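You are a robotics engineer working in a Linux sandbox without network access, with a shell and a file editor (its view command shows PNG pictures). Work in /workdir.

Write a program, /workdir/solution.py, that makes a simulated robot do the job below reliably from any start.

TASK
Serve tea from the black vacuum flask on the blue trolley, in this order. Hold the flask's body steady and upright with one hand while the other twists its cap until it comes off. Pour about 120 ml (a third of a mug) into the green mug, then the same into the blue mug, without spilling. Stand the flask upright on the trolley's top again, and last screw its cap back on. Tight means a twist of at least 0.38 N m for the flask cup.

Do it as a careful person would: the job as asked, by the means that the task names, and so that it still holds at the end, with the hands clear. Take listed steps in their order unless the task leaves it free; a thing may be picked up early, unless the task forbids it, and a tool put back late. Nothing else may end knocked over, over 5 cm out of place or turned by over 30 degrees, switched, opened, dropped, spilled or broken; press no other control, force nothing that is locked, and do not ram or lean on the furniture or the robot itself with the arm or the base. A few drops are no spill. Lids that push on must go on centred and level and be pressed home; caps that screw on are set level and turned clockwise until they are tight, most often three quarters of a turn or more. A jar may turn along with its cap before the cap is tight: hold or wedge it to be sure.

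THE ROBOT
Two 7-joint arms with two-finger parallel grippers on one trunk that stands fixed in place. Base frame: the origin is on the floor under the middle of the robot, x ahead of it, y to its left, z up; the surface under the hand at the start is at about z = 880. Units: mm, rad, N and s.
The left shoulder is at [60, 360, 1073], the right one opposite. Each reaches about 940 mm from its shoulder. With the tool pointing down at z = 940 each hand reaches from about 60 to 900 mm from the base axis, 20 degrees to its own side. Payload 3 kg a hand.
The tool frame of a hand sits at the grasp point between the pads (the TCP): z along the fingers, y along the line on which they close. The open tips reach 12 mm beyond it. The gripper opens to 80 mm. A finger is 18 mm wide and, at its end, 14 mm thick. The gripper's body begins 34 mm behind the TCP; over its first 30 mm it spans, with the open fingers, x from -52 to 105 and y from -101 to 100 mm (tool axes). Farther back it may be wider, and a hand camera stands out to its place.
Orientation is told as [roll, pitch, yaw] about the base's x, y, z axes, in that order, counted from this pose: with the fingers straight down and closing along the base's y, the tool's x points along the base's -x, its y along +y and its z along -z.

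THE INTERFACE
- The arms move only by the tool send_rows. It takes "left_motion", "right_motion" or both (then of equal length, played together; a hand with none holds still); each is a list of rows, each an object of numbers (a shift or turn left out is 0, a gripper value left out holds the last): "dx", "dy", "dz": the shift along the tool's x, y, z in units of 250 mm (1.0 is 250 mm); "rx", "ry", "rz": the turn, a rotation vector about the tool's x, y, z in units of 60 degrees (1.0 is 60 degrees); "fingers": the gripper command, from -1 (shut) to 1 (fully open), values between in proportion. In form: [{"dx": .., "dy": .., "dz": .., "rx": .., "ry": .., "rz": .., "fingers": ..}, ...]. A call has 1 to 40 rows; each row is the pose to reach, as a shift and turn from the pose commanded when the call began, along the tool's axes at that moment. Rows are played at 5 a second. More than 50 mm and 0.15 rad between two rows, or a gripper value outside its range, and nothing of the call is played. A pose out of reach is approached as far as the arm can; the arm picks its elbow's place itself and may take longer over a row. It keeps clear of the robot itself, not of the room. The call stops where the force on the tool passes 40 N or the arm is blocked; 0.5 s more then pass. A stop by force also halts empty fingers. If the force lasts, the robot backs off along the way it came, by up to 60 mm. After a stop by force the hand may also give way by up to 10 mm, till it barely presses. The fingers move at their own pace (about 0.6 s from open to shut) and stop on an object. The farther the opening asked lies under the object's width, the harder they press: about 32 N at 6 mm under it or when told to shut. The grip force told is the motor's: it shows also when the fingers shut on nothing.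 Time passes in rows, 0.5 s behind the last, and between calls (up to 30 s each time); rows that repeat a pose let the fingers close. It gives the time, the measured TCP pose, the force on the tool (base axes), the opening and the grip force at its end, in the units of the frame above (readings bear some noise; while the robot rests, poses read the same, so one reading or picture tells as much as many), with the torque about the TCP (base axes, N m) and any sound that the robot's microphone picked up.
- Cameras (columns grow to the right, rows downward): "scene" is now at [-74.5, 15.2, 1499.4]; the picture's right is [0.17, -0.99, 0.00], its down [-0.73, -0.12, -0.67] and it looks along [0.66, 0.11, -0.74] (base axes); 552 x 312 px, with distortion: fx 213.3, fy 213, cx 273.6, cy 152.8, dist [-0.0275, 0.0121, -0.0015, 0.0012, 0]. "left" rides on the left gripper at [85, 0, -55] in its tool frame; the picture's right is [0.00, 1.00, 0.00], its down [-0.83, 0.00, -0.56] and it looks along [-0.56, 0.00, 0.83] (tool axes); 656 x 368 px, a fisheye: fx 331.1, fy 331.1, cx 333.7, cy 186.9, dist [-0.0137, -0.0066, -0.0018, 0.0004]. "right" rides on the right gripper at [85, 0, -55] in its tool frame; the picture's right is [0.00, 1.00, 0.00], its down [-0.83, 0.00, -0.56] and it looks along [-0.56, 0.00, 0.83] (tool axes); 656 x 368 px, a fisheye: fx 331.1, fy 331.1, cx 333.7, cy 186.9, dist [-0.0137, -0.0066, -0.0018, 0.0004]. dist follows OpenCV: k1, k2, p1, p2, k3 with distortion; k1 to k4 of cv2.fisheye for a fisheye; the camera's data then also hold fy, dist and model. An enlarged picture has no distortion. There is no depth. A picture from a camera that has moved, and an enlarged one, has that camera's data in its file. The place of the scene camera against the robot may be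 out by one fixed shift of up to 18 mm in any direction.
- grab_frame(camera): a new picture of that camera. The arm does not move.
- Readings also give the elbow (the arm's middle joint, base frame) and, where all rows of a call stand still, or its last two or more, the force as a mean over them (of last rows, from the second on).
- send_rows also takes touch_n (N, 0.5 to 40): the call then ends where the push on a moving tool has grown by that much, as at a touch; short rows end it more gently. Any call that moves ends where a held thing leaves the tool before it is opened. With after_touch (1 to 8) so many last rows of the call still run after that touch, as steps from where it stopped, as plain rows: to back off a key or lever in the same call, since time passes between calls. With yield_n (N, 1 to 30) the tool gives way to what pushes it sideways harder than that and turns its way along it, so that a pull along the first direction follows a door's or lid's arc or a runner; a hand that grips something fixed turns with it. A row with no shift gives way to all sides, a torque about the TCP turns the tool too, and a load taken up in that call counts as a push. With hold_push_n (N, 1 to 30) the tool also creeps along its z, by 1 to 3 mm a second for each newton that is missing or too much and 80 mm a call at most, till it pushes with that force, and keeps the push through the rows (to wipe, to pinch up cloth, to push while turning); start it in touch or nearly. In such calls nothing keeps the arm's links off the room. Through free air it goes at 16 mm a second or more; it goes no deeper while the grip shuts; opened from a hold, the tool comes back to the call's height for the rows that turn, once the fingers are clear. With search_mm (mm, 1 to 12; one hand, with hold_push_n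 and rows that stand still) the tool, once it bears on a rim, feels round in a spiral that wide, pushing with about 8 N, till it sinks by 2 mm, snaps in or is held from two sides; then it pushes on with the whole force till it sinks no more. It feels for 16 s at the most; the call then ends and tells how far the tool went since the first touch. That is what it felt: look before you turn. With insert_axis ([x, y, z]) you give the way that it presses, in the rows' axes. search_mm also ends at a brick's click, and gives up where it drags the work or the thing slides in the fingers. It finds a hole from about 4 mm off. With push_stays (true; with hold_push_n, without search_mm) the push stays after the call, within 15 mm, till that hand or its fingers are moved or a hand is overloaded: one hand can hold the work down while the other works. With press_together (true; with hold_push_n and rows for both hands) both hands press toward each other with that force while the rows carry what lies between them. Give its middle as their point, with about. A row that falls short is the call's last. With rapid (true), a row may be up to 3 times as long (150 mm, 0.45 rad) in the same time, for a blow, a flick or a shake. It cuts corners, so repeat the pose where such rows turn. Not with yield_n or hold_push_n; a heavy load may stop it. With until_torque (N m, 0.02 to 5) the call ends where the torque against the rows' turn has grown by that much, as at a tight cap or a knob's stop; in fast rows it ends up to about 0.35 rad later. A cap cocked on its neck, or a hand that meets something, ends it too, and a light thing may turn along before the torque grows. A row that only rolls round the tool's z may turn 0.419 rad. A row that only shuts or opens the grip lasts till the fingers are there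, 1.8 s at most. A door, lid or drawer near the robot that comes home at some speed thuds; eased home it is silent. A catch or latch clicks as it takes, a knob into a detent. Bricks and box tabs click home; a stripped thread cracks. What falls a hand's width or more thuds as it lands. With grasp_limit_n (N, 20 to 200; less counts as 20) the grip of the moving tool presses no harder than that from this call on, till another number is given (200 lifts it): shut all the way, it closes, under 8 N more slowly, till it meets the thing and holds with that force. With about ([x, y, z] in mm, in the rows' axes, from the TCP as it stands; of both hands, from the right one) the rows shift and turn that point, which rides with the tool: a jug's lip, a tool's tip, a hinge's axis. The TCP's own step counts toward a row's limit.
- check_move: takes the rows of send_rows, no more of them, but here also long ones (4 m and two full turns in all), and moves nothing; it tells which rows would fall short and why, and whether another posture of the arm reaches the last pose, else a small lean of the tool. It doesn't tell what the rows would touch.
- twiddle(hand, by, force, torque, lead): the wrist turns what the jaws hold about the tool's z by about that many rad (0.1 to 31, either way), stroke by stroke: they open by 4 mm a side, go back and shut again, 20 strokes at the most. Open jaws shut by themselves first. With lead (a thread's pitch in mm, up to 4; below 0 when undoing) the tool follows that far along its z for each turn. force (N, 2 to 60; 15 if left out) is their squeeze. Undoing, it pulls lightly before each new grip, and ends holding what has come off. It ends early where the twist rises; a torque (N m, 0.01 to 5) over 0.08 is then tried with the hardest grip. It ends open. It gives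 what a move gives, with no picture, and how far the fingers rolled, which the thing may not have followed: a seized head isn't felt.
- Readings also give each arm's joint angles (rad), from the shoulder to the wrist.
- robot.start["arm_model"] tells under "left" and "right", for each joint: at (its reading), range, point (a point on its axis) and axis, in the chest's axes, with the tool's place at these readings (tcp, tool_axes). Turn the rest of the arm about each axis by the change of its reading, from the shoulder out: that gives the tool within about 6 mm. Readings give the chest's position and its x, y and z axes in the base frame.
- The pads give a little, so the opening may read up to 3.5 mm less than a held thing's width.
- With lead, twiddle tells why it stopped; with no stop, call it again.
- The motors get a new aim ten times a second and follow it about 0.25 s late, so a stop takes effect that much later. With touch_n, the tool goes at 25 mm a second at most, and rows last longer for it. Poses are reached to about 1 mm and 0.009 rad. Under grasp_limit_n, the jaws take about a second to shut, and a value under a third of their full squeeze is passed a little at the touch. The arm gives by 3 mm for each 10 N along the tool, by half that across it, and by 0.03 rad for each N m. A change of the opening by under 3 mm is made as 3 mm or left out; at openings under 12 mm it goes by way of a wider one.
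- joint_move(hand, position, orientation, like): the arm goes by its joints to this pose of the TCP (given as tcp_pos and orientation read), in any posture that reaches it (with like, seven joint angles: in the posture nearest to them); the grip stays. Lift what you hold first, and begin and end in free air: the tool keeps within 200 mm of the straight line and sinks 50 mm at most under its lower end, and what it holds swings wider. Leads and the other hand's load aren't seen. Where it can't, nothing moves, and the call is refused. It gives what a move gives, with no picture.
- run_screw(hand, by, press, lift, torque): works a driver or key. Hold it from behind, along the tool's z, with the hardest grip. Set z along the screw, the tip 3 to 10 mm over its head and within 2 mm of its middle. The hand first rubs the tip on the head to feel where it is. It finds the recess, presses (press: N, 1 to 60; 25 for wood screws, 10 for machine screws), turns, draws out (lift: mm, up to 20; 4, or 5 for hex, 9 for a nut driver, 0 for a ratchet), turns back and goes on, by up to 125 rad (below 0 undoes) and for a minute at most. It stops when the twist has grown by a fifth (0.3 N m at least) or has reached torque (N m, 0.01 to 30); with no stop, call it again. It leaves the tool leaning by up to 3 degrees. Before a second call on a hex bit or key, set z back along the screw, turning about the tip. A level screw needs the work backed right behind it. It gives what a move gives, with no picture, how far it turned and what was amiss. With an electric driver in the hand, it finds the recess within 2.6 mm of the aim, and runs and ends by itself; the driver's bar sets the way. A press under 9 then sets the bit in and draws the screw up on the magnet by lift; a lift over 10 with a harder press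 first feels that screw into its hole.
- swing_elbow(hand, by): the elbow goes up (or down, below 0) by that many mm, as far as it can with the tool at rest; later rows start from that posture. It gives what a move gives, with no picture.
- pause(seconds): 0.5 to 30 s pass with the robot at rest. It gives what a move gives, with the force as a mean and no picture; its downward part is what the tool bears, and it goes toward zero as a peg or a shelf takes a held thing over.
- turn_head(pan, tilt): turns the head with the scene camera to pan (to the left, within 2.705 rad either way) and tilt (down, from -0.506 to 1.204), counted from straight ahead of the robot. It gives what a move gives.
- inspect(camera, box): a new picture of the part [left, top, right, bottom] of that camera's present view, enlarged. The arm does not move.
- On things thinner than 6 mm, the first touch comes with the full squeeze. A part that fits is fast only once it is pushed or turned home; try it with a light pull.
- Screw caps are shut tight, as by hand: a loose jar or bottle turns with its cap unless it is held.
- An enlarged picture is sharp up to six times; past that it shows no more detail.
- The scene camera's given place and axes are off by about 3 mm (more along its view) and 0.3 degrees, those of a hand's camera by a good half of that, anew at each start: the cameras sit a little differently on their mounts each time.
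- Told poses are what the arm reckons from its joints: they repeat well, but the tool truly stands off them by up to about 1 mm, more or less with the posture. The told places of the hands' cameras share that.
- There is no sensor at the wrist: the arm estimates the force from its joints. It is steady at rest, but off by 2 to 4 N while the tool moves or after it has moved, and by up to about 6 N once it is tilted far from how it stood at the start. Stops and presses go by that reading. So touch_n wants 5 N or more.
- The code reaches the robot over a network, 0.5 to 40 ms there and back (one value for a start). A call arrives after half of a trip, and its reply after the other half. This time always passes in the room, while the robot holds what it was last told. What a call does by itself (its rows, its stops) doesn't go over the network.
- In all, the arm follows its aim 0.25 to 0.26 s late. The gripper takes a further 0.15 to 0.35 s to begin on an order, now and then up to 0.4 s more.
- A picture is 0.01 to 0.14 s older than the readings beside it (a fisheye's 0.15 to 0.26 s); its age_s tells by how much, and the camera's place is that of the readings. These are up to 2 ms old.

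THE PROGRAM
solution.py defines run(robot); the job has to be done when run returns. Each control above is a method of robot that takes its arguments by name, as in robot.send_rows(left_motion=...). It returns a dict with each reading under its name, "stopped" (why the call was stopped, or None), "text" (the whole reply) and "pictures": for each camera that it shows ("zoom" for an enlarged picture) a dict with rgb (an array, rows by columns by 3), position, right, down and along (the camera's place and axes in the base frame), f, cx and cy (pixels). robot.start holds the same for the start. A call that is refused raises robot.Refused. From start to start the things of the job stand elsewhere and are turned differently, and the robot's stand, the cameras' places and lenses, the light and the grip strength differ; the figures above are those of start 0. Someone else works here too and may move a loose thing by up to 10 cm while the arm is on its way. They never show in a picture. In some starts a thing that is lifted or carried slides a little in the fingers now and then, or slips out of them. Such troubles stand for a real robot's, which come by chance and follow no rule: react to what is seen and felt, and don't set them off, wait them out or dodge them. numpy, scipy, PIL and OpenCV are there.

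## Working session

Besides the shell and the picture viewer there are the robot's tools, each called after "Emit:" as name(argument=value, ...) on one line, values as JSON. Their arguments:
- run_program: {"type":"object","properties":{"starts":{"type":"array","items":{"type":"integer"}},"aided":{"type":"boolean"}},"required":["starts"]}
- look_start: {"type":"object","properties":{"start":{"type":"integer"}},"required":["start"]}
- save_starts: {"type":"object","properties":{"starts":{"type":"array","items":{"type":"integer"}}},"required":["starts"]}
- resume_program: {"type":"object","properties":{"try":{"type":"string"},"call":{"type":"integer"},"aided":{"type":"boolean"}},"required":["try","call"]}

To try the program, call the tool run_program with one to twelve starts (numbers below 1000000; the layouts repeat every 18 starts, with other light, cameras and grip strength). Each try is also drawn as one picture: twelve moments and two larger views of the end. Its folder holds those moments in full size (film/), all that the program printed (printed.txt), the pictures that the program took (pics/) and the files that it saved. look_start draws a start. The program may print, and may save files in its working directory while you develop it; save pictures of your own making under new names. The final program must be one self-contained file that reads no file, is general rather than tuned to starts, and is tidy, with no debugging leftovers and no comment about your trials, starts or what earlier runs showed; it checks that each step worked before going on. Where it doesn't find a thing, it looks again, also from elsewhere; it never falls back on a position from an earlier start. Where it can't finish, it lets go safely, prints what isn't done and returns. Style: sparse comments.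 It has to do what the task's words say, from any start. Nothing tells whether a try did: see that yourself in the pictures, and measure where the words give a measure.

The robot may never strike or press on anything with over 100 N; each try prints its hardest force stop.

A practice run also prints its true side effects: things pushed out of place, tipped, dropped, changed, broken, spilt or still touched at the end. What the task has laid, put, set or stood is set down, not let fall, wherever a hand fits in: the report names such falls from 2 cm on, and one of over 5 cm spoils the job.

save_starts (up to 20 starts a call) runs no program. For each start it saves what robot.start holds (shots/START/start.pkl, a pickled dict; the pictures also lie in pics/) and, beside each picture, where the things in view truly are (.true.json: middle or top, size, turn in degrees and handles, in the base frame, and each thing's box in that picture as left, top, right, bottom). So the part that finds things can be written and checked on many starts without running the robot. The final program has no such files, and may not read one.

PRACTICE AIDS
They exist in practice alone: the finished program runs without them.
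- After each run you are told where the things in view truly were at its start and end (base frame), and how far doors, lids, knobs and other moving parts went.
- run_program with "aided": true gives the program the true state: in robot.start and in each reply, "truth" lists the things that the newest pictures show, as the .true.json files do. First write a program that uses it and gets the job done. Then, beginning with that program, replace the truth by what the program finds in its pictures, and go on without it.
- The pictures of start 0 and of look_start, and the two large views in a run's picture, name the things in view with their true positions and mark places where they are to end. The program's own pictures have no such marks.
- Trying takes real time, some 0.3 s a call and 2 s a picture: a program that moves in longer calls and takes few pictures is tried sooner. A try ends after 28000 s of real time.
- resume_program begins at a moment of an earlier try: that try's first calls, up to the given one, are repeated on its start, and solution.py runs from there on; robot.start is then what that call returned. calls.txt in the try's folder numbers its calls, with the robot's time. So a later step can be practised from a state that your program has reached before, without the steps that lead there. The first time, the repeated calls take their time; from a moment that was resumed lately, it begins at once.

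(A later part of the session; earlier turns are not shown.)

Emit:
run_program(starts=[142,143,144,145,146,147,148,149,150,151,152,153])

```text
start 142: the program ran to its end; ended at 444 s after 527 calls; force stops 0; side effects: none; picture: runs/044_start142/film.png
truly, at the start (base frame, mm): vacuum flask middle [538.0, -232.0, 1002.0], turned 10.0 degrees; enamel mug middle [333.0, -23.0, 923.0], turned 4.0 degrees; enamel mug middle [720.0, 98.0, 923.0], turned 5.0 degrees; hoist trolley top top [550.0, -70.0, 883.0], turned 90.0 degrees; flask cup middle [538.0, -232.0, 1102.0], turned 10.0 degrees
truly, at the end (base frame, mm): vacuum flask middle [496.0, -192.0, 1002.0], turned 12.0 degrees; enamel mug middle [333.0, -23.0, 923.0], turned 4.0 degrees; enamel mug middle [720.0, 98.0, 923.0], turned 5.0 degrees; hoist trolley top top [550.0, -70.0, 883.0], turned 90.0 degrees; flask cup middle [496.0, -192.0, 1102.0], turned 118.0 degrees
The green mug: 116 ml
The blue mug: 126 ml
Cap: turned 350 degrees, up to 0.63 N m
Tea is served.

start 143: the program ran to its end; ended at 351 s after 440 calls; force stops 0; side effects: none; picture: runs/044_start143/film.png
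truly, at the start (base frame, mm): vacuum flask middle [481.0, -98.0, 1002.0], turned 144.0 degrees; enamel mug middle [481.0, 76.0, 923.0], turned 57.0 degrees; enamel mug middle [799.0, 168.0, 923.0], turned -82.0 degrees; hoist trolley top top [600.0, 30.0, 883.0], turned 90.0 degrees; flask cup middle [481.0, -98.0, 1102.0], turned 144.0 degrees
truly, at the end (base frame, mm): vacuum flask middle [482.0, -98.0, 1002.0], turned 141.0 degrees; enamel mug middle [481.0, 76.0, 923.0], turned 57.0 degrees; enamel mug middle [799.0, 168.0, 923.0], turned -82.0 degrees; hoist trolley top top [600.0, 30.0, 883.0], turned 90.0 degrees; flask cup middle [482.0, -98.0, 1102.0], turned -122.0 degrees
The green mug: 122 ml
The blue mug: 119 ml
Cap: turned 349 degrees, up to 0.68 N m
Tea is served.

start 144: the program ran to its end; ended at 397 s after 469 calls; force stops 0; side effects: none; picture: runs/044_start144/film.png
truly, at the start (base frame, mm): vacuum flask middle [475.0, -66.0, 1002.0], turned -3.0 degrees; enamel mug middle [492.0, 143.0, 923.0], turned -106.0 degrees; enamel mug middle [735.0, 83.0, 923.0], turned 1.0 degrees; hoist trolley top top [650.0, -20.0, 883.0], turned 90.0 degrees; flask cup middle [475.0, -66.0, 1102.0], turned -3.0 degrees
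truly, at the end (base frame, mm): vacuum flask middle [442.0, -166.0, 1002.0], turned -4.0 degrees; enamel mug middle [492.0, 143.0, 923.0], turned -106.0 degrees; enamel mug middle [735.0, 83.0, 923.0], turned 1.0 degrees; hoist trolley top top [650.0, -20.0, 883.0], turned 90.0 degrees; flask cup middle [442.0, -166.0, 1102.0], turned 108.0 degrees
The green mug: 120 ml
The blue mug: 121 ml
Cap: turned 347 degrees, up to 0.78 N m
Tea is served.

start 145: the program ran to its end; ended at 307 s after 411 calls; force stops 0; side effects: none; picture: runs/044_start145/film.png
truly, at the start (base frame, mm): vacuum flask middle [463.0, -77.0, 1002.0], turned 34.0 degrees; enamel mug middle [386.0, 125.0, 923.0], turned -122.0 degrees; enamel mug middle [610.0, 123.0, 923.0], turned -64.0 degrees; hoist trolley top top [600.0, -20.0, 883.0], turned 90.0 degrees; flask cup middle [463.0, -77.0, 1102.0], turned 34.0 degrees
truly, at the end (base frame, mm): vacuum flask middle [393.0, -167.0, 1002.0], turned 38.0 degrees; enamel mug middle [386.0, 125.0, 923.0], turned -122.0 degrees; enamel mug middle [610.0, 123.0, 923.0], turned -65.0 degrees; hoist trolley top top [600.0, -20.0, 883.0], turned 90.0 degrees; flask cup middle [556.0, -10.0, 919.0], turned 56.0 degrees
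The green mug: 116 ml
The blue mug: 117 ml
Could not screw the cap on: the cap was not found or could not be gripped
Not done: screw the cap on

start 146: the program ran to its end; ended at 393 s after 471 calls; force stops 0; side effects: none; picture: runs/044_start146/film.png
truly, at the start (base frame, mm): vacuum flask middle [377.0, -89.0, 1002.0], turned -31.0 degrees; enamel mug middle [547.0, 7.0, 923.0], turned 28.0 degrees; enamel mug middle [512.0, -195.0, 923.0], turned -78.0 degrees; hoist trolley top top [550.0, -70.0, 883.0], turned 90.0 degrees; flask cup middle [377.0, -89.0, 1102.0], turned -31.0 degrees
truly, at the end (base frame, mm): vacuum flask middle [337.0, -90.0, 1002.0], turned -39.0 degrees; enamel mug middle [547.0, 7.0, 923.0], turned 28.0 degrees; enamel mug middle [512.0, -195.0, 923.0], turned -78.0 degrees; hoist trolley top top [550.0, -70.0, 883.0], turned 90.0 degrees; flask cup middle [337.0, -90.0, 1102.0], turned -179.0 degrees
The green mug: 115 ml
The blue mug: 121 ml
Cap: turned 351 degrees, up to 0.58 N m
Tea is served.

start 147: the program ran to its end; ended at 352 s after 449 calls; force stops 0; side effects: none; picture: runs/044_start147/film.png
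truly, at the start (base frame, mm): vacuum flask middle [480.0, -142.0, 1002.0], turned -142.0 degrees; enamel mug middle [394.0, 139.0, 923.0], turned -175.0 degrees; enamel mug middle [773.0, 71.0, 923.0], turned -28.0 degrees; hoist trolley top top [650.0, 30.0, 883.0], turned 90.0 degrees; flask cup middle [480.0, -142.0, 1102.0], turned -142.0 degrees
truly, at the end (base frame, mm): vacuum flask middle [480.0, -122.0, 1002.0], turned -142.0 degrees; enamel mug middle [394.0, 139.0, 923.0], turned -175.0 degrees; enamel mug middle [773.0, 71.0, 923.0], turned -28.0 degrees; hoist trolley top top [650.0, 30.0, 883.0], turned 90.0 degrees; flask cup middle [480.0, -122.0, 1102.0], turned -22.0 degrees
The green mug: 126 ml
The blue mug: 124 ml
Cap: turned 343 degrees, up to 0.59 N m
Tea is served.

start 148: the program ran to its end; ended at 340 s after 417 calls; force stops 0; side effects: none; picture: runs/044_start148/film.png
truly, at the start (base frame, mm): vacuum flask middle [350.0, -212.0, 1002.0], turned 28.0 degrees; enamel mug middle [371.0, 120.0, 923.0], turned 85.0 degrees; enamel mug middle [679.0, -34.0, 923.0], turned 152.0 degrees; hoist trolley top top [550.0, -20.0, 883.0], turned 90.0 degrees; flask cup middle [350.0, -212.0, 1102.0], turned 28.0 degrees
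truly, at the end (base frame, mm): vacuum flask middle [343.0, -190.0, 1002.0], turned 28.0 degrees; enamel mug middle [371.0, 120.0, 923.0], turned 85.0 degrees; enamel mug middle [679.0, -34.0, 923.0], turned 151.0 degrees; hoist trolley top top [550.0, -20.0, 883.0], turned 90.0 degrees; flask cup middle [343.0, -190.0, 1102.0], turned 175.0 degrees
truly, parts that move: hoist trolley top drawer slides from 0 (shut) to 396 (open) mm: 0 at the start, 0 to 0 on the way, 0 at the end
The green mug: 120 ml
The blue mug: 121 ml
Cap: turned 352 degrees, up to 0.61 N m
Tea is served.

start 149: the program ran to its end; ended at 325 s after 422 calls; force stops 0; side effects: none; picture: runs/044_start149/film.png
truly, at the start (base frame, mm): vacuum flask middle [396.0, -183.0, 1002.0], turned 63.0 degrees; enamel mug middle [510.0, 123.0, 923.0], turned 42.0 degrees; enamel mug middle [746.0, -16.0, 923.0], turned 139.0 degrees; hoist trolley top top [650.0, -20.0, 883.0], turned 90.0 degrees; flask cup middle [396.0, -183.0, 1102.0], turned 63.0 degrees
truly, at the end (base frame, mm): vacuum flask middle [438.0, -184.0, 1002.0], turned 38.0 degrees; enamel mug middle [510.0, 123.0, 923.0], turned 42.0 degrees; enamel mug middle [746.0, -16.0, 923.0], turned 138.0 degrees; hoist trolley top top [650.0, -20.0, 883.0], turned 90.0 degrees; flask cup middle [438.0, -184.0, 1102.0], turned -178.0 degrees
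The green mug: 123 ml
The blue mug: 115 ml
Cap: turned 343 degrees, up to 0.62 N m
Tea is served.

start 150: the program ran to its end; ended at 318 s after 399 calls; force stops 0; side effects: none; picture: runs/044_start150/film.png
truly, at the start (base frame, mm): vacuum flask middle [451.0, -213.0, 1002.0], turned -78.0 degrees; enamel mug middle [503.0, -80.0, 923.0], turned -81.0 degrees; enamel mug middle [655.0, -189.0, 923.0], turned -123.0 degrees; hoist trolley top top [600.0, -20.0, 883.0], turned 90.0 degrees; flask cup middle [451.0, -213.0, 1102.0], turned -78.0 degrees
truly, at the end (base frame, mm): vacuum flask middle [414.0, -172.0, 1002.0], turned -85.0 degrees; enamel mug middle [503.0, -80.0, 923.0], turned -81.0 degrees; enamel mug middle [655.0, -189.0, 923.0], turned -123.0 degrees; hoist trolley top top [600.0, -20.0, 883.0], turned 90.0 degrees; flask cup middle [414.0, -172.0, 1102.0], turned 28.0 degrees
The green mug: 120 ml
The blue mug: 127 ml
Cap: turned 356 degrees, up to 0.64 N m
Tea is served.

start 151: the program ran to its end; ended at 380 s after 464 calls; force stops 0; side effects: none; picture: runs/044_start151/film.png
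truly, at the start (base frame, mm): vacuum flask middle [623.0, -39.0, 1002.0], turned -144.0 degrees; enamel mug middle [476.0, 17.0, 923.0], turned -94.0 degrees; enamel mug middle [723.0, 134.0, 923.0], turned -40.0 degrees; hoist trolley top top [600.0, -20.0, 883.0], turned 90.0 degrees; flask cup middle [623.0, -39.0, 1102.0], turned -144.0 degrees
truly, at the end (base frame, mm): vacuum flask middle [389.0, -168.0, 1002.0], turned -142.0 degrees; enamel mug middle [476.0, 17.0, 923.0], turned -94.0 degrees; enamel mug middle [723.0, 134.0, 923.0], turned -40.0 degrees; hoist trolley top top [600.0, -20.0, 883.0], turned 90.0 degrees; flask cup middle [389.0, -168.0, 1102.0], turned -25.0 degrees
The green mug: 128 ml
The blue mug: 119 ml
Cap: turned 345 degrees, up to 0.62 N m
Tea is served.

start 152: the program ran to its end; ended at 333 s after 413 calls; force stops 0; side effects: none; picture: runs/044_start152/film.png
truly, at the start (base frame, mm): vacuum flask middle [435.0, -159.0, 1002.0], turned 123.0 degrees; enamel mug middle [520.0, -25.0, 923.0], turned -91.0 degrees; enamel mug middle [411.0, 124.0, 923.0], turned -94.0 degrees; hoist trolley top top [600.0, -20.0, 883.0], turned 90.0 degrees; flask cup middle [435.0, -159.0, 1102.0], turned 123.0 degrees
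truly, at the end (base frame, mm): vacuum flask middle [436.0, -158.0, 1002.0], turned 115.0 degrees; enamel mug middle [520.0, -25.0, 923.0], turned -91.0 degrees; enamel mug middle [411.0, 124.0, 923.0], turned -94.0 degrees; hoist trolley top top [600.0, -20.0, 883.0], turned 90.0 degrees; flask cup middle [436.0, -158.0, 1102.0], turned 123.0 degrees
The green mug: 127 ml
The blue mug: 116 ml
Cap: turned 356 degrees, up to 0.66 N m
Tea is served.

start 153: the program ran to its end; ended at 356 s after 430 calls; force stops 0; side effects: none; picture: runs/044_start153/film.png
truly, at the start (base frame, mm): vacuum flask middle [432.0, -56.0, 1002.0], turned 25.0 degrees; enamel mug middle [687.0, 109.0, 923.0], turned -39.0 degrees; enamel mug middle [722.0, -116.0, 923.0], turned -139.0 degrees; hoist trolley top top [650.0, -20.0, 883.0], turned 90.0 degrees; flask cup middle [432.0, -56.0, 1102.0], turned 25.0 degrees
truly, at the end (base frame, mm): vacuum flask middle [430.0, -56.0, 1002.0], turned 12.0 degrees; enamel mug middle [687.0, 109.0, 923.0], turned -39.0 degrees; enamel mug middle [722.0, -116.0, 923.0], turned -139.0 degrees; hoist trolley top top [650.0, -20.0, 883.0], turned 90.0 degrees; flask cup middle [430.0, -56.0, 1102.0], turned 140.0 degrees
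The green mug: 120 ml
The blue mug: 120 ml
Cap: turned 356 degrees, up to 0.68 N m
Tea is served.
```

View /workdir/runs/044_start145/film.png

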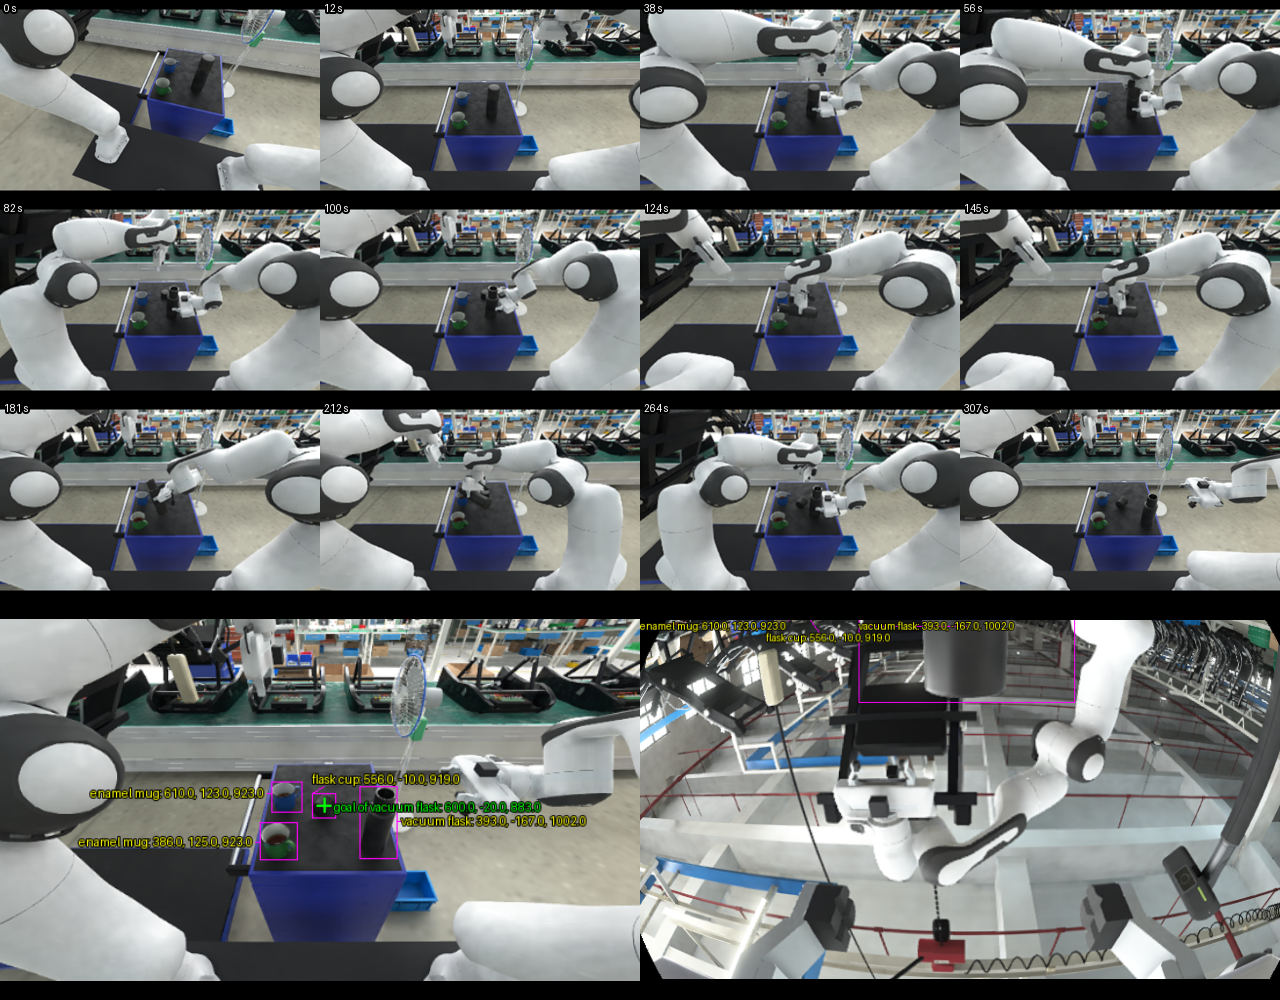

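```bash
cd /workdir; cat runs/044_start145/calls.txt | cut -c1-170 | sed -n '20,75p'; echo ...; cat runs/044_start145/calls.txt | cut -c1-170 | tail -130; ls runs/044_start145/pics | wc -l
```

```text
20 21.3 s pause
21 21.4 s grab_frame
22 23.2 s send_rows
23 24.3 s pause
24 24.3 s grab_frame
25 25.2 s send_rows
26 28.1 s send_rows
27 29.1 s pause
28 29.1 s grab_frame
29 30.2 s send_rows
30 32.0 s send_rows
31 37.7 s send_rows
32 38.6 s send_rows
33 41.5 s send_rows
34 42.7 s send_rows
35 43.4 s send_rows
36 45.2 s send_rows
37 47.1 s send_rows
38 50.4 s send_rows
39 51.3 s send_rows
40 52.0 s send_rows
41 53.4 s send_rows
42 56.2 s send_rows
43 57.0 s send_rows
44 58.6 s send_rows
45 60.3 s send_rows
46 63.4 s send_rows
47 64.3 s send_rows
48 67.1 s send_rows
49 67.1 s grab_frame
50 69.2 s send_rows
51 75.8 s send_rows
52 77.3 s pause
53 78.8 s send_rows
54 80.5 s send_rows
55 82.1 s send_rows
56 83.8 s send_rows
57 84.8 s pause
58 84.9 s grab_frame
59 86.7 s inspect
60 88.6 s send_rows
61 89.7 s pause
62 89.7 s grab_frame
63 89.8 s inspect
64 90.8 s grab_frame
65 92.9 s grab_frame
66 94.0 s send_rows
67 94.0 s grab_frame
68 95.1 s send_rows
69 95.2 s grab_frame
70 96.3 s send_rows
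71 96.3 s grab_frame
72 97.4 s send_rows
73 97.4 s grab_frame
74 98.5 s send_rows
75 98.5 s grab_frame
...
282 202.2 s grab_frame
283 203.2 s send_rows
284 203.2 s inspect
285 203.3 s grab_frame
286 204.2 s send_rows
287 204.2 s inspect
288 205.8 s send_rows
289 205.8 s inspect
290 206.5 s send_rows
291 206.6 s inspect
292 207.4 s send_rows
293 207.4 s inspect
294 208.2 s send_rows
295 208.2 s inspect
296 209.0 s send_rows
297 209.0 s inspect
298 209.8 s send_rows
299 209.8 s inspect
300 210.5 s send_rows
301 210.6 s inspect
302 211.3 s send_rows
303 211.3 s inspect
304 212.1 s send_rows
305 212.1 s inspect
306 213.3 s send_rows
307 214.8 s pause
308 214.8 s grab_frame
309 215.0 s inspect
310 217.6 s send_rows
311 219.1 s send_rows
312 219.1 s grab_frame
313 220.2 s send_rows
314 220.2 s grab_frame
315 221.2 s send_rows
316 221.3 s grab_frame
317 222.3 s send_rows
318 222.3 s grab_frame
319 223.4 s send_rows
320 223.4 s grab_frame
321 224.5 s send_rows
322 224.5 s grab_frame
323 225.6 s send_rows
324 225.6 s grab_frame
325 226.6 s send_rows
326 227.6 s pause
327 227.7 s grab_frame
328 227.8 s inspect
329 228.7 s grab_frame
330 229.4 s grab_frame
331 230.5 s send_rows
332 230.5 s grab_frame
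333 231.5 s send_rows
334 231.6 s grab_frame
335 233.4 s send_rows
336 233.4 s grab_frame
337 234.5 s send_rows
338 235.5 s pause
339 235.5 s grab_frame
340 235.7 s inspect
341 236.5 s grab_frame
342 237.4 s send_rows
343 239.5 s send_rows
344 240.4 s send_rows
345 241.6 s send_rows
346 242.6 s pause
347 242.6 s grab_frame
348 244.3 s send_rows
349 245.6 s send_rows
350 246.3 s send_rows
351 247.3 s pause
352 247.4 s grab_frame
353 247.5 s inspect
354 250.4 s send_rows
355 252.1 s send_rows
356 253.2 s pause
357 253.2 s grab_frame
358 253.2 s inspect
359 255.5 s send_rows
360 258.4 s send_rows
361 260.3 s send_rows
362 262.0 s send_rows
363 262.0 s grab_frame
364 263.9 s send_rows
365 265.4 s pause
366 267.1 s send_rows
367 268.4 s send_rows
368 269.6 s send_rows
369 271.3 s send_rows
370 272.3 s pause
371 272.3 s grab_frame
372 273.8 s inspect
373 275.6 s send_rows
374 276.6 s pause
375 276.7 s grab_frame
376 276.8 s inspect
377 277.9 s grab_frame
378 278.1 s grab_frame
379 279.1 s send_rows
380 279.1 s grab_frame
381 280.4 s send_rows
382 280.4 s grab_frame
383 281.6 s send_rows
384 281.6 s grab_frame
385 282.7 s send_rows
386 282.7 s grab_frame
387 284.6 s send_rows
388 284.6 s grab_frame
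389 285.6 s send_rows
390 286.7 s pause
391 286.7 s grab_frame
392 286.9 s inspect
393 287.8 s grab_frame
394 288.7 s send_rows
395 290.6 s send_rows
396 291.6 s send_rows
397 292.9 s send_rows
398 293.9 s pause
399 293.9 s grab_frame
400 294.8 s send_rows
401 296.6 s send_rows
402 297.3 s send_rows
403 298.4 s pause
404 298.4 s grab_frame
405 298.6 s inspect
406 300.3 s send_rows
407 301.6 s send_rows
408 304.4 s send_rows
409 305.4 s pause
410 305.4 s grab_frame
411 307.4 s send_rows
406
```

```bash
cd /workdir; ls runs/044_start145/pics | grep png | awk 'NR<40' | tr '\n' ' '; echo; ls runs/044_start145/pics | grep png | tail -40 | tr '\n' ' '; ls runs/044_start145; cat dev/sheet.py
```

```text
000_left.png 000_right.png 000_scene.png 003_scene.png 008_left.png 009_zoom.png 010_zoom.png 012_left.png 014_scene.png 015_zoom.png 020_left.png 023_right.png 027_right.png 032_right.png 058_left.png 070_left.png 071_zoom.png 075_left.png 076_zoom.png 077_right.png 078_right.png 081_right.png 083_right.png 085_right.png 087_right.png 089_right.png 092_right.png 094_right.png 096_right.png 099_left.png 100_zoom.png 101_right.png 104_right.png 106_right.png 108_right.png 110_right.png 113_right.png 115_right.png 119_left.png 
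343_right.png 345_right.png 347_right.png 350_right.png 352_right.png 354_right.png 357_left.png 358_zoom.png 359_right.png 360_right.png 362_right.png 364_right.png 366_right.png 370_left.png 371_zoom.png 372_right.png 378_right.png 383_left.png 384_zoom.png 389_left.png 390_zoom.png 395_left.png 404_left.png 405_zoom.png 408_left.png 409_zoom.png 410_right.png 412_right.png 414_right.png 416_right.png 418_right.png 420_right.png 422_right.png 425_left.png 426_zoom.png 427_right.png 434_right.png 439_left.png 440_zoom.png 445_right.png calls.txt
film
film.png
pics
printed.txt
solution.py
import sys, glob
from PIL import Image, ImageDraw
out, cols, w = sys.argv[1], int(sys.argv[2]), int(sys.argv[3])
fs = sys.argv[4:]
ims = [Image.open(f).convert('RGB') for f in fs]
ims = [i.resize((w, int(i.height*w/i.width)), Image.LANCZOS) for i in ims]
h = max(i.height for i in ims)
W = Image.new('RGB', (w*cols, h*((len(ims)+cols-1)//cols)))
for k,(i,f) in enumerate(zip(ims,fs)):
    ImageDraw.Draw(i).text((3,3), '/'.join(f.split('/')[-3:]).replace('pics/','').replace('.png',''), fill=(255,255,0))
    W.paste(i, ((k%cols)*w, (k//cols)*h))
W.save(out)
```

```bash
cd /workdir; cat dev/src/b_vis.py
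```

```text
# Pictures

def project(pic, points):
    d = points - pic["position"]
    x, y, z = d @ pic["right"], d @ pic["down"], d @ pic["along"]
    if pic.get("model") == "fisheye":
        r = np.hypot(x, y) + 1e-9
        angle = np.arctan2(r, z)
        s = angle * np.polyval([*pic["dist"][::-1], 1], angle * angle) / r
        u, v = x * s, y * s
    else:
        u, v = x / np.maximum(z, 1e-3), y / np.maximum(z, 1e-3)
        if pic.get("model") == "radial":
            k1, k2, p1, p2, k3 = pic["dist"]
            r2 = u * u + v * v
            g = np.polyval([k3, k2, k1, 1], r2)
            u, v = u * g + 2 * p1 * u * v + p2 * (r2 + 2 * u * u), v * g + p1 * (r2 + 2 * v * v) + 2 * p2 * u * v
    return np.stack([pic["cx"] + pic["f"] * u, pic["cy"] + pic.get("fy", pic["f"]) * v], -1)


def at_height(eye, points, z):
    return eye + (points - eye) * (z - eye[2]) / (points[..., 2:] - eye[2])


def inside(pic, px):
    return ((px > 2) & (px < np.array(pic["rgb"].shape[1::-1]) - 3)).all(-1)


def box_round(pic, point, half):
    middle, r = project(pic, point), half * pic["f"] / apart(point, pic["position"])
    size = pic["rgb"].shape[1::-1]
    return [int(v) for v in np.clip([middle - r, middle + r], 0, size).ravel()]


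def sample(image, px):
    planes = image.reshape(*image.shape[:2], -1)
    where = px.reshape(-1, 2).T[::-1]
    values = [map_coordinates(planes[..., k], where, order=1, mode="nearest") for k in range(planes.shape[2])]
    return np.stack(values, -1).reshape(*px.shape[:-1], *image.shape[2:])


def peaks(score, apart_by, most):
    """Flat indices of the highest local maxima of a table."""
    found = np.flatnonzero(score == maximum_filter(score, apart_by))
    return found[np.argsort(-score.flat[found])[:most]]


def log_colours(pic, blur=0.8):
    return np.log(cv2.GaussianBlur(pic["rgb"].astype(np.float32), (0, 0), blur) + 8)


def level_view(pic, centre, half, step):
    """The picture as a map of a level square: its points, their log colours and which of them are in view."""
    side = around(half, step)
    points = (centre + lattice(side, side, [0])).reshape(len(side), len(side), 3)
    px = project(pic, points)
    return points, sample(log_colours(pic), px), inside(pic, px)


def edge_field(pic, blur=0.9):
    """Colour gradients (rows, columns, x|y, colour) with smooth shading taken out."""
    image = np.sqrt(pic["rgb"].astype(np.float32) + 10)
    image = cv2.GaussianBlur(image, (0, 0), blur) - 0.8 * cv2.GaussianBlur(image, (0, 0), 4 * blur)
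    return np.stack(np.gradient(image, axis=(0, 1))[::-1], 2)


def edge_strength(pic, field, curves, soft):
    """How clearly, from 0 to 1, an edge of the picture runs along each of the curves (..., points, 3)."""
    px = project(pic, curves)
    along = unit(np.gradient(px, axis=-2) + 1e-9)
    g = sample(field, px)
    across = np.linalg.norm(g[..., 0, :] * along[..., 1:] - g[..., 1, :] * along[..., :1], axis=-1)
    lengthwise = np.linalg.norm(g[..., 0, :] * along[..., :1] + g[..., 1, :] * along[..., 1:], axis=-1)
    clear = np.maximum(0, across - lengthwise)
    return (clear / (clear + soft) * inside(pic, px)).mean(-1)


def flanks(eye, points, axes, radius, lengths):
    """The two outline edges of cylinders as seen from the eye: (cylinder, side, length, 3)."""
    w = points - eye
    w = w - (w * axes).sum(-1, keepdims=True) * axes
    s = np.minimum(radius / np.linalg.norm(w, axis=-1, keepdims=True), 0.99)
    back, out = -radius * s * unit(w), radius * np.sqrt(1 - s * s) * np.cross(axes, unit(w))
    ends = np.stack([points + back + out, points + back - out], -2)
    return ends[..., None, :] + lengths[:, None] * np.broadcast_to(axes, points.shape)[..., None, None, :]


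def far_arcs(eye, centres, radius, spread):
    """Arcs of level circles on the side away from the eye, or with a negative radius on the near side."""
    away = np.arctan2(centres[:, 1] - eye[1], centres[:, 0] - eye[0])
    return circle(centres[:, None], radius, away[:, None] + np.linspace(-spread, spread, 15))


def mount_shift(pic, tool, opening):
    """How far a hand camera sits from its nominal place, from the edges of the pads in its picture."""
    s = np.linspace(0.12, 0.88, 10)[:, None]
    corner = np.array([11.25, opening / 2 + 7.8, -6.05])
    one = np.stack([corner + s * [0, 0, 16.7], corner + s[::-1] * [-18, 0, 0]])
    edges = np.concatenate([one, one[:, ::-1] * [1, -1, 1]])
    grey = np.sqrt(cv2.GaussianBlur(pic["rgb"].astype(np.float32).mean(2), (0, 0), 1.0) + 5)
    slope = np.dstack(np.gradient(grey)[::-1])
    best = np.zeros(3)
    for span, step in ((7, 0.5), (0.6, 0.1)):
        shifts = best + lattice(*[around(span, step)] * 3)
        px = project(pic, placed(edges - shifts[:, None, None], tool))
        along, g = unit(px[..., -1, :] - px[..., 0, :]), sample(slope, px).mean(-2)
        clear = np.sqrt(np.maximum(g[..., 1] * along[..., 0] - g[..., 0] * along[..., 1], 0))
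        k = clear.sum(1).argmax()
        best = shifts[k]
    return best if clear[k].min() > 0.5 else None


def trolley_in(pic, near, half):
    """Middle and turn of the trolley's top, from the blue rim round its mat."""
    points, colours, seen = level_view(pic, near, half, 3.0)
    blue = (np.clip(2 * (colours[..., 2] - colours[..., :2].max(-1)), 0, 1) * seen).astype(np.float32)
    side = around(384, 3.0)
    cells = lattice(side, side).reshape(len(side), len(side), 2)
    best = 0.3, None
    for turn in np.radians(around(30, 2)):
        out = (np.abs(cells @ spin(UP, turn)[:2, :2]) - MAT_HALF).max(-1)
        rim, mat = np.abs(out - 5) < 5, np.abs(out + 7) < 5
        fit = cv2.filter2D(blue, -1, (rim / rim.sum() - mat / mat.sum()).astype(np.float32), borderType=0)
        if fit.max() > best[0]:
            best = fit.max(), (points.reshape(-1, 3)[fit.argmax(), :2], turn)
    return best[1]


def fit_rim(pic, centre):
    """Middle of a mug's rim, from the edge between its white inside and its dark lip; and the share of it seen."""
    grey = cv2.GaussianBlur(pic["rgb"].astype(np.float32).mean(2), (0, 0), 0.9)
    angles, eye = full_turn(90), pic["position"]
    for span in (7.0, 2.5):
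        spokes = circle(centre, RIM_R + around(span, 0.1), angles[:, None])
        px = project(pic, spokes)
        fall = -np.gradient(sample(grey, px), axis=1) * inside(pic, px)
        strong = fall.max(1) > max(0.1, 0.2 * np.percentile(fall.max(1), 75))
        if strong.sum() < 20:
            return centre, 0.0
        edge = spokes[np.arange(len(angles)), fall.argmax(1)][strong]
        fit = least_squares(lambda c: np.linalg.norm(at_height(eye, edge, c[2]) - c, axis=1) - RIM_R,
                            centre, loss="cauchy", f_scale=span / 8)
        centre = fit.x
    return centre, float((np.abs(fit.fun) < 1.0).sum() / len(angles))


def mugs_in(pic, near, half):
    """The middles of the mugs' rims by colour, at the height of near and within half of it."""
    points, colours, seen = level_view(pic, near, half + 50, 2.0)
    light = colours.min(-1)

    def shifted(radius, angle):
        return np.roll(light, np.round(-radius / 2 * heading(angle)[:2]).astype(int), (0, 1))
    drops = [shifted(36, a) - np.minimum(shifted(43, a), shifted(46, a)) for a in full_turn(24)]
    score = np.clip(drops, -0.2, 0.6).mean(0) * seen
    peaks = (score == maximum_filter(score, 25)) & (score > 0.25)
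    found = {}
    for guess in points[peaks][np.argsort(-score[peaks])[:6]]:
        centre, share = fit_rim(pic, guess)
        px = project(pic, circle(centre, np.arange(45, 75, 2.0), full_turn(90)[:, None]))
        r, g, b = np.moveaxis(sample(log_colours(pic), px), -1, 0)
        tints = {"green": ((g - r > 0.3) & (g - b > 0.25)).mean(), "blue": ((g - r > 0.3) & (b - g > 0.3)).mean()}
        colour = max(tints, key=tints.get)
        if share > 0.5 and abs(centre[2] - near[2]) < 35 and tints[colour] > 0.005:
            found.setdefault(colour, at_height(pic["position"], centre, near[2]))
    return found


def dark_and_grey(pic, points):
    colours = sample(log_colours(pic, 1.5), project(pic, points))
    return ((colours.max(-1) < np.log(150)) & (np.ptp(colours, axis=-1) < 0.3)).mean(-1)


def flask_from_above(pic, feet):
    """Which of the feet the capped flask stands on, by its outline; or None."""
    field, eye = edge_field(pic), pic["position"]
    for _ in range(2):
        feet = feet[dark_and_grey(pic, feet[:, None] + np.linspace(20, 235, 12)[:, None] * UP) > 0.9]
        if not len(feet):
            return None
        sides = edge_strength(pic, field, flanks(eye, feet, UP, FLASK_R - 0.5, np.linspace(15, 235, 20)), 0.1)
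        crown = edge_strength(pic, field, far_arcs(eye, feet + (CAPPED_H - 4) * UP, CAP_R - 3, 1.2), 0.1)
        score = (sides.sum(1) + sides.min(1) + 2 * crown) / 5
        best = feet[score.argmax()]
        feet = best + lattice(around(6, 1), around(6, 1), [0])
    return best if score.max() > 0.55 else None


def grey_edges(pic, blur):
    coloured = maximum_filter(np.ptp(log_colours(pic, 2 * blur), axis=-1), int(8 * blur)) > 0.3
    return edge_field(pic, blur) * ~coloured[..., None, None]


def lying_axes(azimuths):
    return np.array([unit(heading(azimuth) - 0.05 * UP) for azimuth in azimuths])


def lies(axis):
    return np.abs(axis[..., 2]) < 0.5


def cap_outline(eye, middles, axes):
    """The outlines of caps whose axes point to their crowns: (cap, mouth|crown|flank|flank, point, 3)."""
    view, middles, axes = unit(eye - middles)[:, None], middles[:, None], axes[:, None]
    side, facing = unit(np.cross(axes, view)), (axes * view).sum(-1, keepdims=True)
    t, s = np.linspace(-1.4, 1.4, 12)[:, None], np.linspace(0, 1, 12)[:, None]
    spokes = np.sign(facing - 0.01) * np.cos(t) * np.cross(side, axes) + np.sin(t) * side
    rounding = unit(np.abs((spokes * view).sum(-1, keepdims=True)) * axes - np.abs(facing) * spokes)
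    wall = [(46 * s - 21) * axes + k * (35.8 - 2.1 * s) * side for k in (1, -1)]
    return middles[:, None] + np.stack([37 * spokes - 31 * axes, 26.3 * axes - 29 * spokes + 4.8 * rounding, *wall], 1)


def fit_cap(pic, field, places, top, axes):
    """The score, middle and axis of the cap whose outline fits best in all its parts."""
    heights = top + np.where(lies(axes), CAP_R, CAP_H / 2)
    middles = np.c_[np.repeat(places, len(axes), 0), np.tile(heights, len(places))]
    axes = np.tile(axes, (len(places), 1))
    curves = cap_outline(pic["position"], middles, axes)
    lengths = np.linalg.norm(np.diff(project(pic, curves), axis=-2), axis=-1).sum(-1)
    score = np.exp(np.average(np.log(edge_strength(pic, field, curves, 0.04) + 1e-3), 1, lengths))
    return score.max(), middles[score.argmax()], axes[score.argmax()]


def cap_guesses(pic, places, top):
    """The three likeliest of the places for the cap."""
    feet = np.c_[places, np.full(len(places), top)]
    places = places[dark_and_grey(pic, feet[:, None] + rings([(20, 55), (20, 15)], 6)) > 0.9]
    field, axes = grey_edges(pic, 1.4), np.vstack([UP, lying_axes(full_turn(16)[:8])])
    for _ in range(3):
        if len(places):
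            middle = fit_cap(pic, field, places, top, axes)[1]
            places = places[np.linalg.norm(places - middle[:2], axis=1) > 40]
            yield middle


def cap_in(pic, guess, top):
    """The cap's middle and axis in an enlarged picture, or None; a dark bore tells its mouth from its crown."""
    blur = 0.6 * pic["f"] / apart(guess, pic["position"])
    coarse, fine, fits = grey_edges(pic, 2 * blur), grey_edges(pic, blur), []
    for axes in (UP[None], -UP[None], *lying_axes(full_turn(24)).reshape(4, 6, 3)):
        _, middle, axis = fit_cap(pic, coarse, guess[:2] + lattice(*[around(32, 2)] * 2), top, axes)
        axes = lying_axes(bearing_of(axis) + around(0.15, 0.03)) if lies(axis) else axes
        fits.append(fit_cap(pic, fine, middle[:2] + lattice(*[around(3, 0.6)] * 2), top, axes))
    score, middle, axis = max(fits, key=lambda fit: fit[0])
    view = unit(pic["position"] - middle)
    end = axis * np.sign(axis @ view)
    spokes = np.array([spin(end, angle) @ unit(np.cross(end, view)) for angle in full_turn(24)])
    rim, bore = (sample(log_colours(pic), project(pic, middle + 31 * end + r * spokes)).mean() for r in (33, 18))
    return (middle, -end if rim - bore > 0.4 * (end @ view) else end) if score > 0.45 else None


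def flask_ahead(pic, guess, span):
    """Foot of the capped flask as a hand beside it sees it, from its edges and the black seam under the cap."""
    field, grey, eye = edge_field(pic), log_colours(pic).mean(-1), pic["position"]
    for step in (max(0.5, span / 70), 0.25):
        feet = guess + lattice(around(span, step), around(span, step), [0])
        feet = feet[np.linalg.norm((feet - eye)[:, :2], axis=1) > FLASK_R + 50]
        below, seam, above = (sample(grey, project(pic, far_arcs(eye, feet + h * UP, -FLASK_R, 0.9)))
                              for h in (SHOULDER_H - 8, SHOULDER_H - 2, SHOULDER_H + 4))
        dark = np.clip(np.minimum(below, above) - seam, 0, 0.6).mean(1) / 0.6
        feet, dark = feet[dark > 0.4], dark[dark > 0.4]
        if not len(feet):
            return None
        sides = edge_strength(pic, field, flanks(eye, feet, UP, FLASK_R, np.linspace(55, 175, 30)), 0.3)
        score = dark * np.sqrt(sides.prod(1))
        guess, span = feet[score.argmax()], 4.0
    return guess if score.max() > 0.3 else None


def flask_in_hand(pic, tool, play):
    """Where the flask's axis passes the pads and its direction, in the tool frame; or None."""
    depths, leans = np.arange(-4, 26, 0.4), np.arange(-0.56, 0.3, 0.012)
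    grid = lattice(depths, leans)
    points, axes = grid[:, :1] * UP, unit(grid[:, 1:] * UP - [1, 0, 0])
    eye = (pic["position"] - tool[0]) @ tool[1]
    edges = flanks(eye, points, axes, FLASK_R, np.linspace(-78, -18, 30))
    sides = edge_strength(pic, edge_field(pic), placed(edges, tool), 0.15)
    # Each edge fixes a plane through the camera that touches the flask; the true pair meets between the pads.
    normals = unit(np.cross(edges[:, :, 0] - eye, edges[:, :, -1] - eye))
    normals *= np.sign((normals * (points - eye)[:, None]).sum(-1, keepdims=True))
    highest, best = 0.75, None
    for i, j in product(*(peaks(side.reshape(len(depths), -1), 5, 10) for side in sides.T)):
        planes = np.array([normals[i, 0], normals[j, 1]])
        axis = unit(np.cross(*planes))
        point = np.linalg.solve([*planes, [1, 0, 0]], [*(FLASK_R + planes @ eye), 0])
        score = sides[i, 0] + sides[j, 1] - 0.05 * ((point[1] / play) ** 2 + (axis[1] / 0.015) ** 2)
        if score > highest:
            highest, best = score, (point, -np.sign(axis[0]) * axis)
    return best


def flask_slide(pic, flask):
    """How far along its axis the flask lies off its expected place, from its lip and shoulder; or None."""
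    shifts, field = lattice(around(3, 1.5), around(3, 1.5), np.arange(-40, 25)), edge_field(pic, 1.5)
    score = sum(edge_strength(pic, field, placed(shifts[:, None] + rings([edge], 24), flask), 0.15)
                for edge in FLASK_EDGES)
    return shifts[score.argmax(), 2] if score.max() > 0.7 else None


def cap_hangs_low(pic, tool):
    """Whether the far edge of the cap's top shows between the fingers."""
    arcs = circle(np.arange(-4, 16, 0.5)[:, None, None] * UP, CAP_R - 3, np.pi + np.linspace(-0.8, 0.8, 30))
    return edge_strength(pic, edge_field(pic), placed(arcs, tool), 0.15).max() > 0.5


def behind_flask(flask, eye, points):
    rays = points + np.linspace(30, 170, 15)[:, None, None] * unit(eye - points)
    x, y, h = np.moveaxis((rays - flask[0]) @ flask[1], -1, 0)
    return ((np.hypot(x, y) < np.where(h < SHOULDER_H, FLASK_R, NECK_R) + 4) & (h < FLASK_H + 4)).any(0)


def tea_in(pic, rim, flask):
    """Millilitres in a mug, from the height at which the tea meets its far wall; None if moved or hidden."""
    (seen, share), eye = fit_rim(pic, rim), pic["position"]
    angles = bearing_of(rim - eye) + np.linspace(-0.85, 0.85, 45)
    angles = angles[~behind_flask(flask, eye, circle(rim - 44 * UP, BORE_R, angles))]
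    if share < 0.35 or apart(seen[:2], rim[:2]) > 6 or len(angles) < 8:
        return None
    depths = np.arange(86, 8, -0.25)
    wall = circle(rim, BORE_R, angles) - depths[:, None, None] * UP
    red, _, blue = np.median(sample(log_colours(pic, 1.0), project(pic, wall)), axis=1).T
    shade = red - 1.5 * blue  # Tea is both redder and darker than the wall; reflections can take either away.
    brown = np.cumsum(np.clip(shade - np.percentile(shade, 15) - 0.7, -0.1, 0.1))
    brown -= np.minimum.accumulate(brown)
    if brown.max() < 0.5:
        return 0.0
    first = max(0, int(brown.argmax()) - 8)
    line = depths[first + gaussian_filter1d(blue, 2, order=1)[first:first + 40].argmax()]
    return max(1.0, float(BORE_DEPTH - line) * ML_PER_MM)
```

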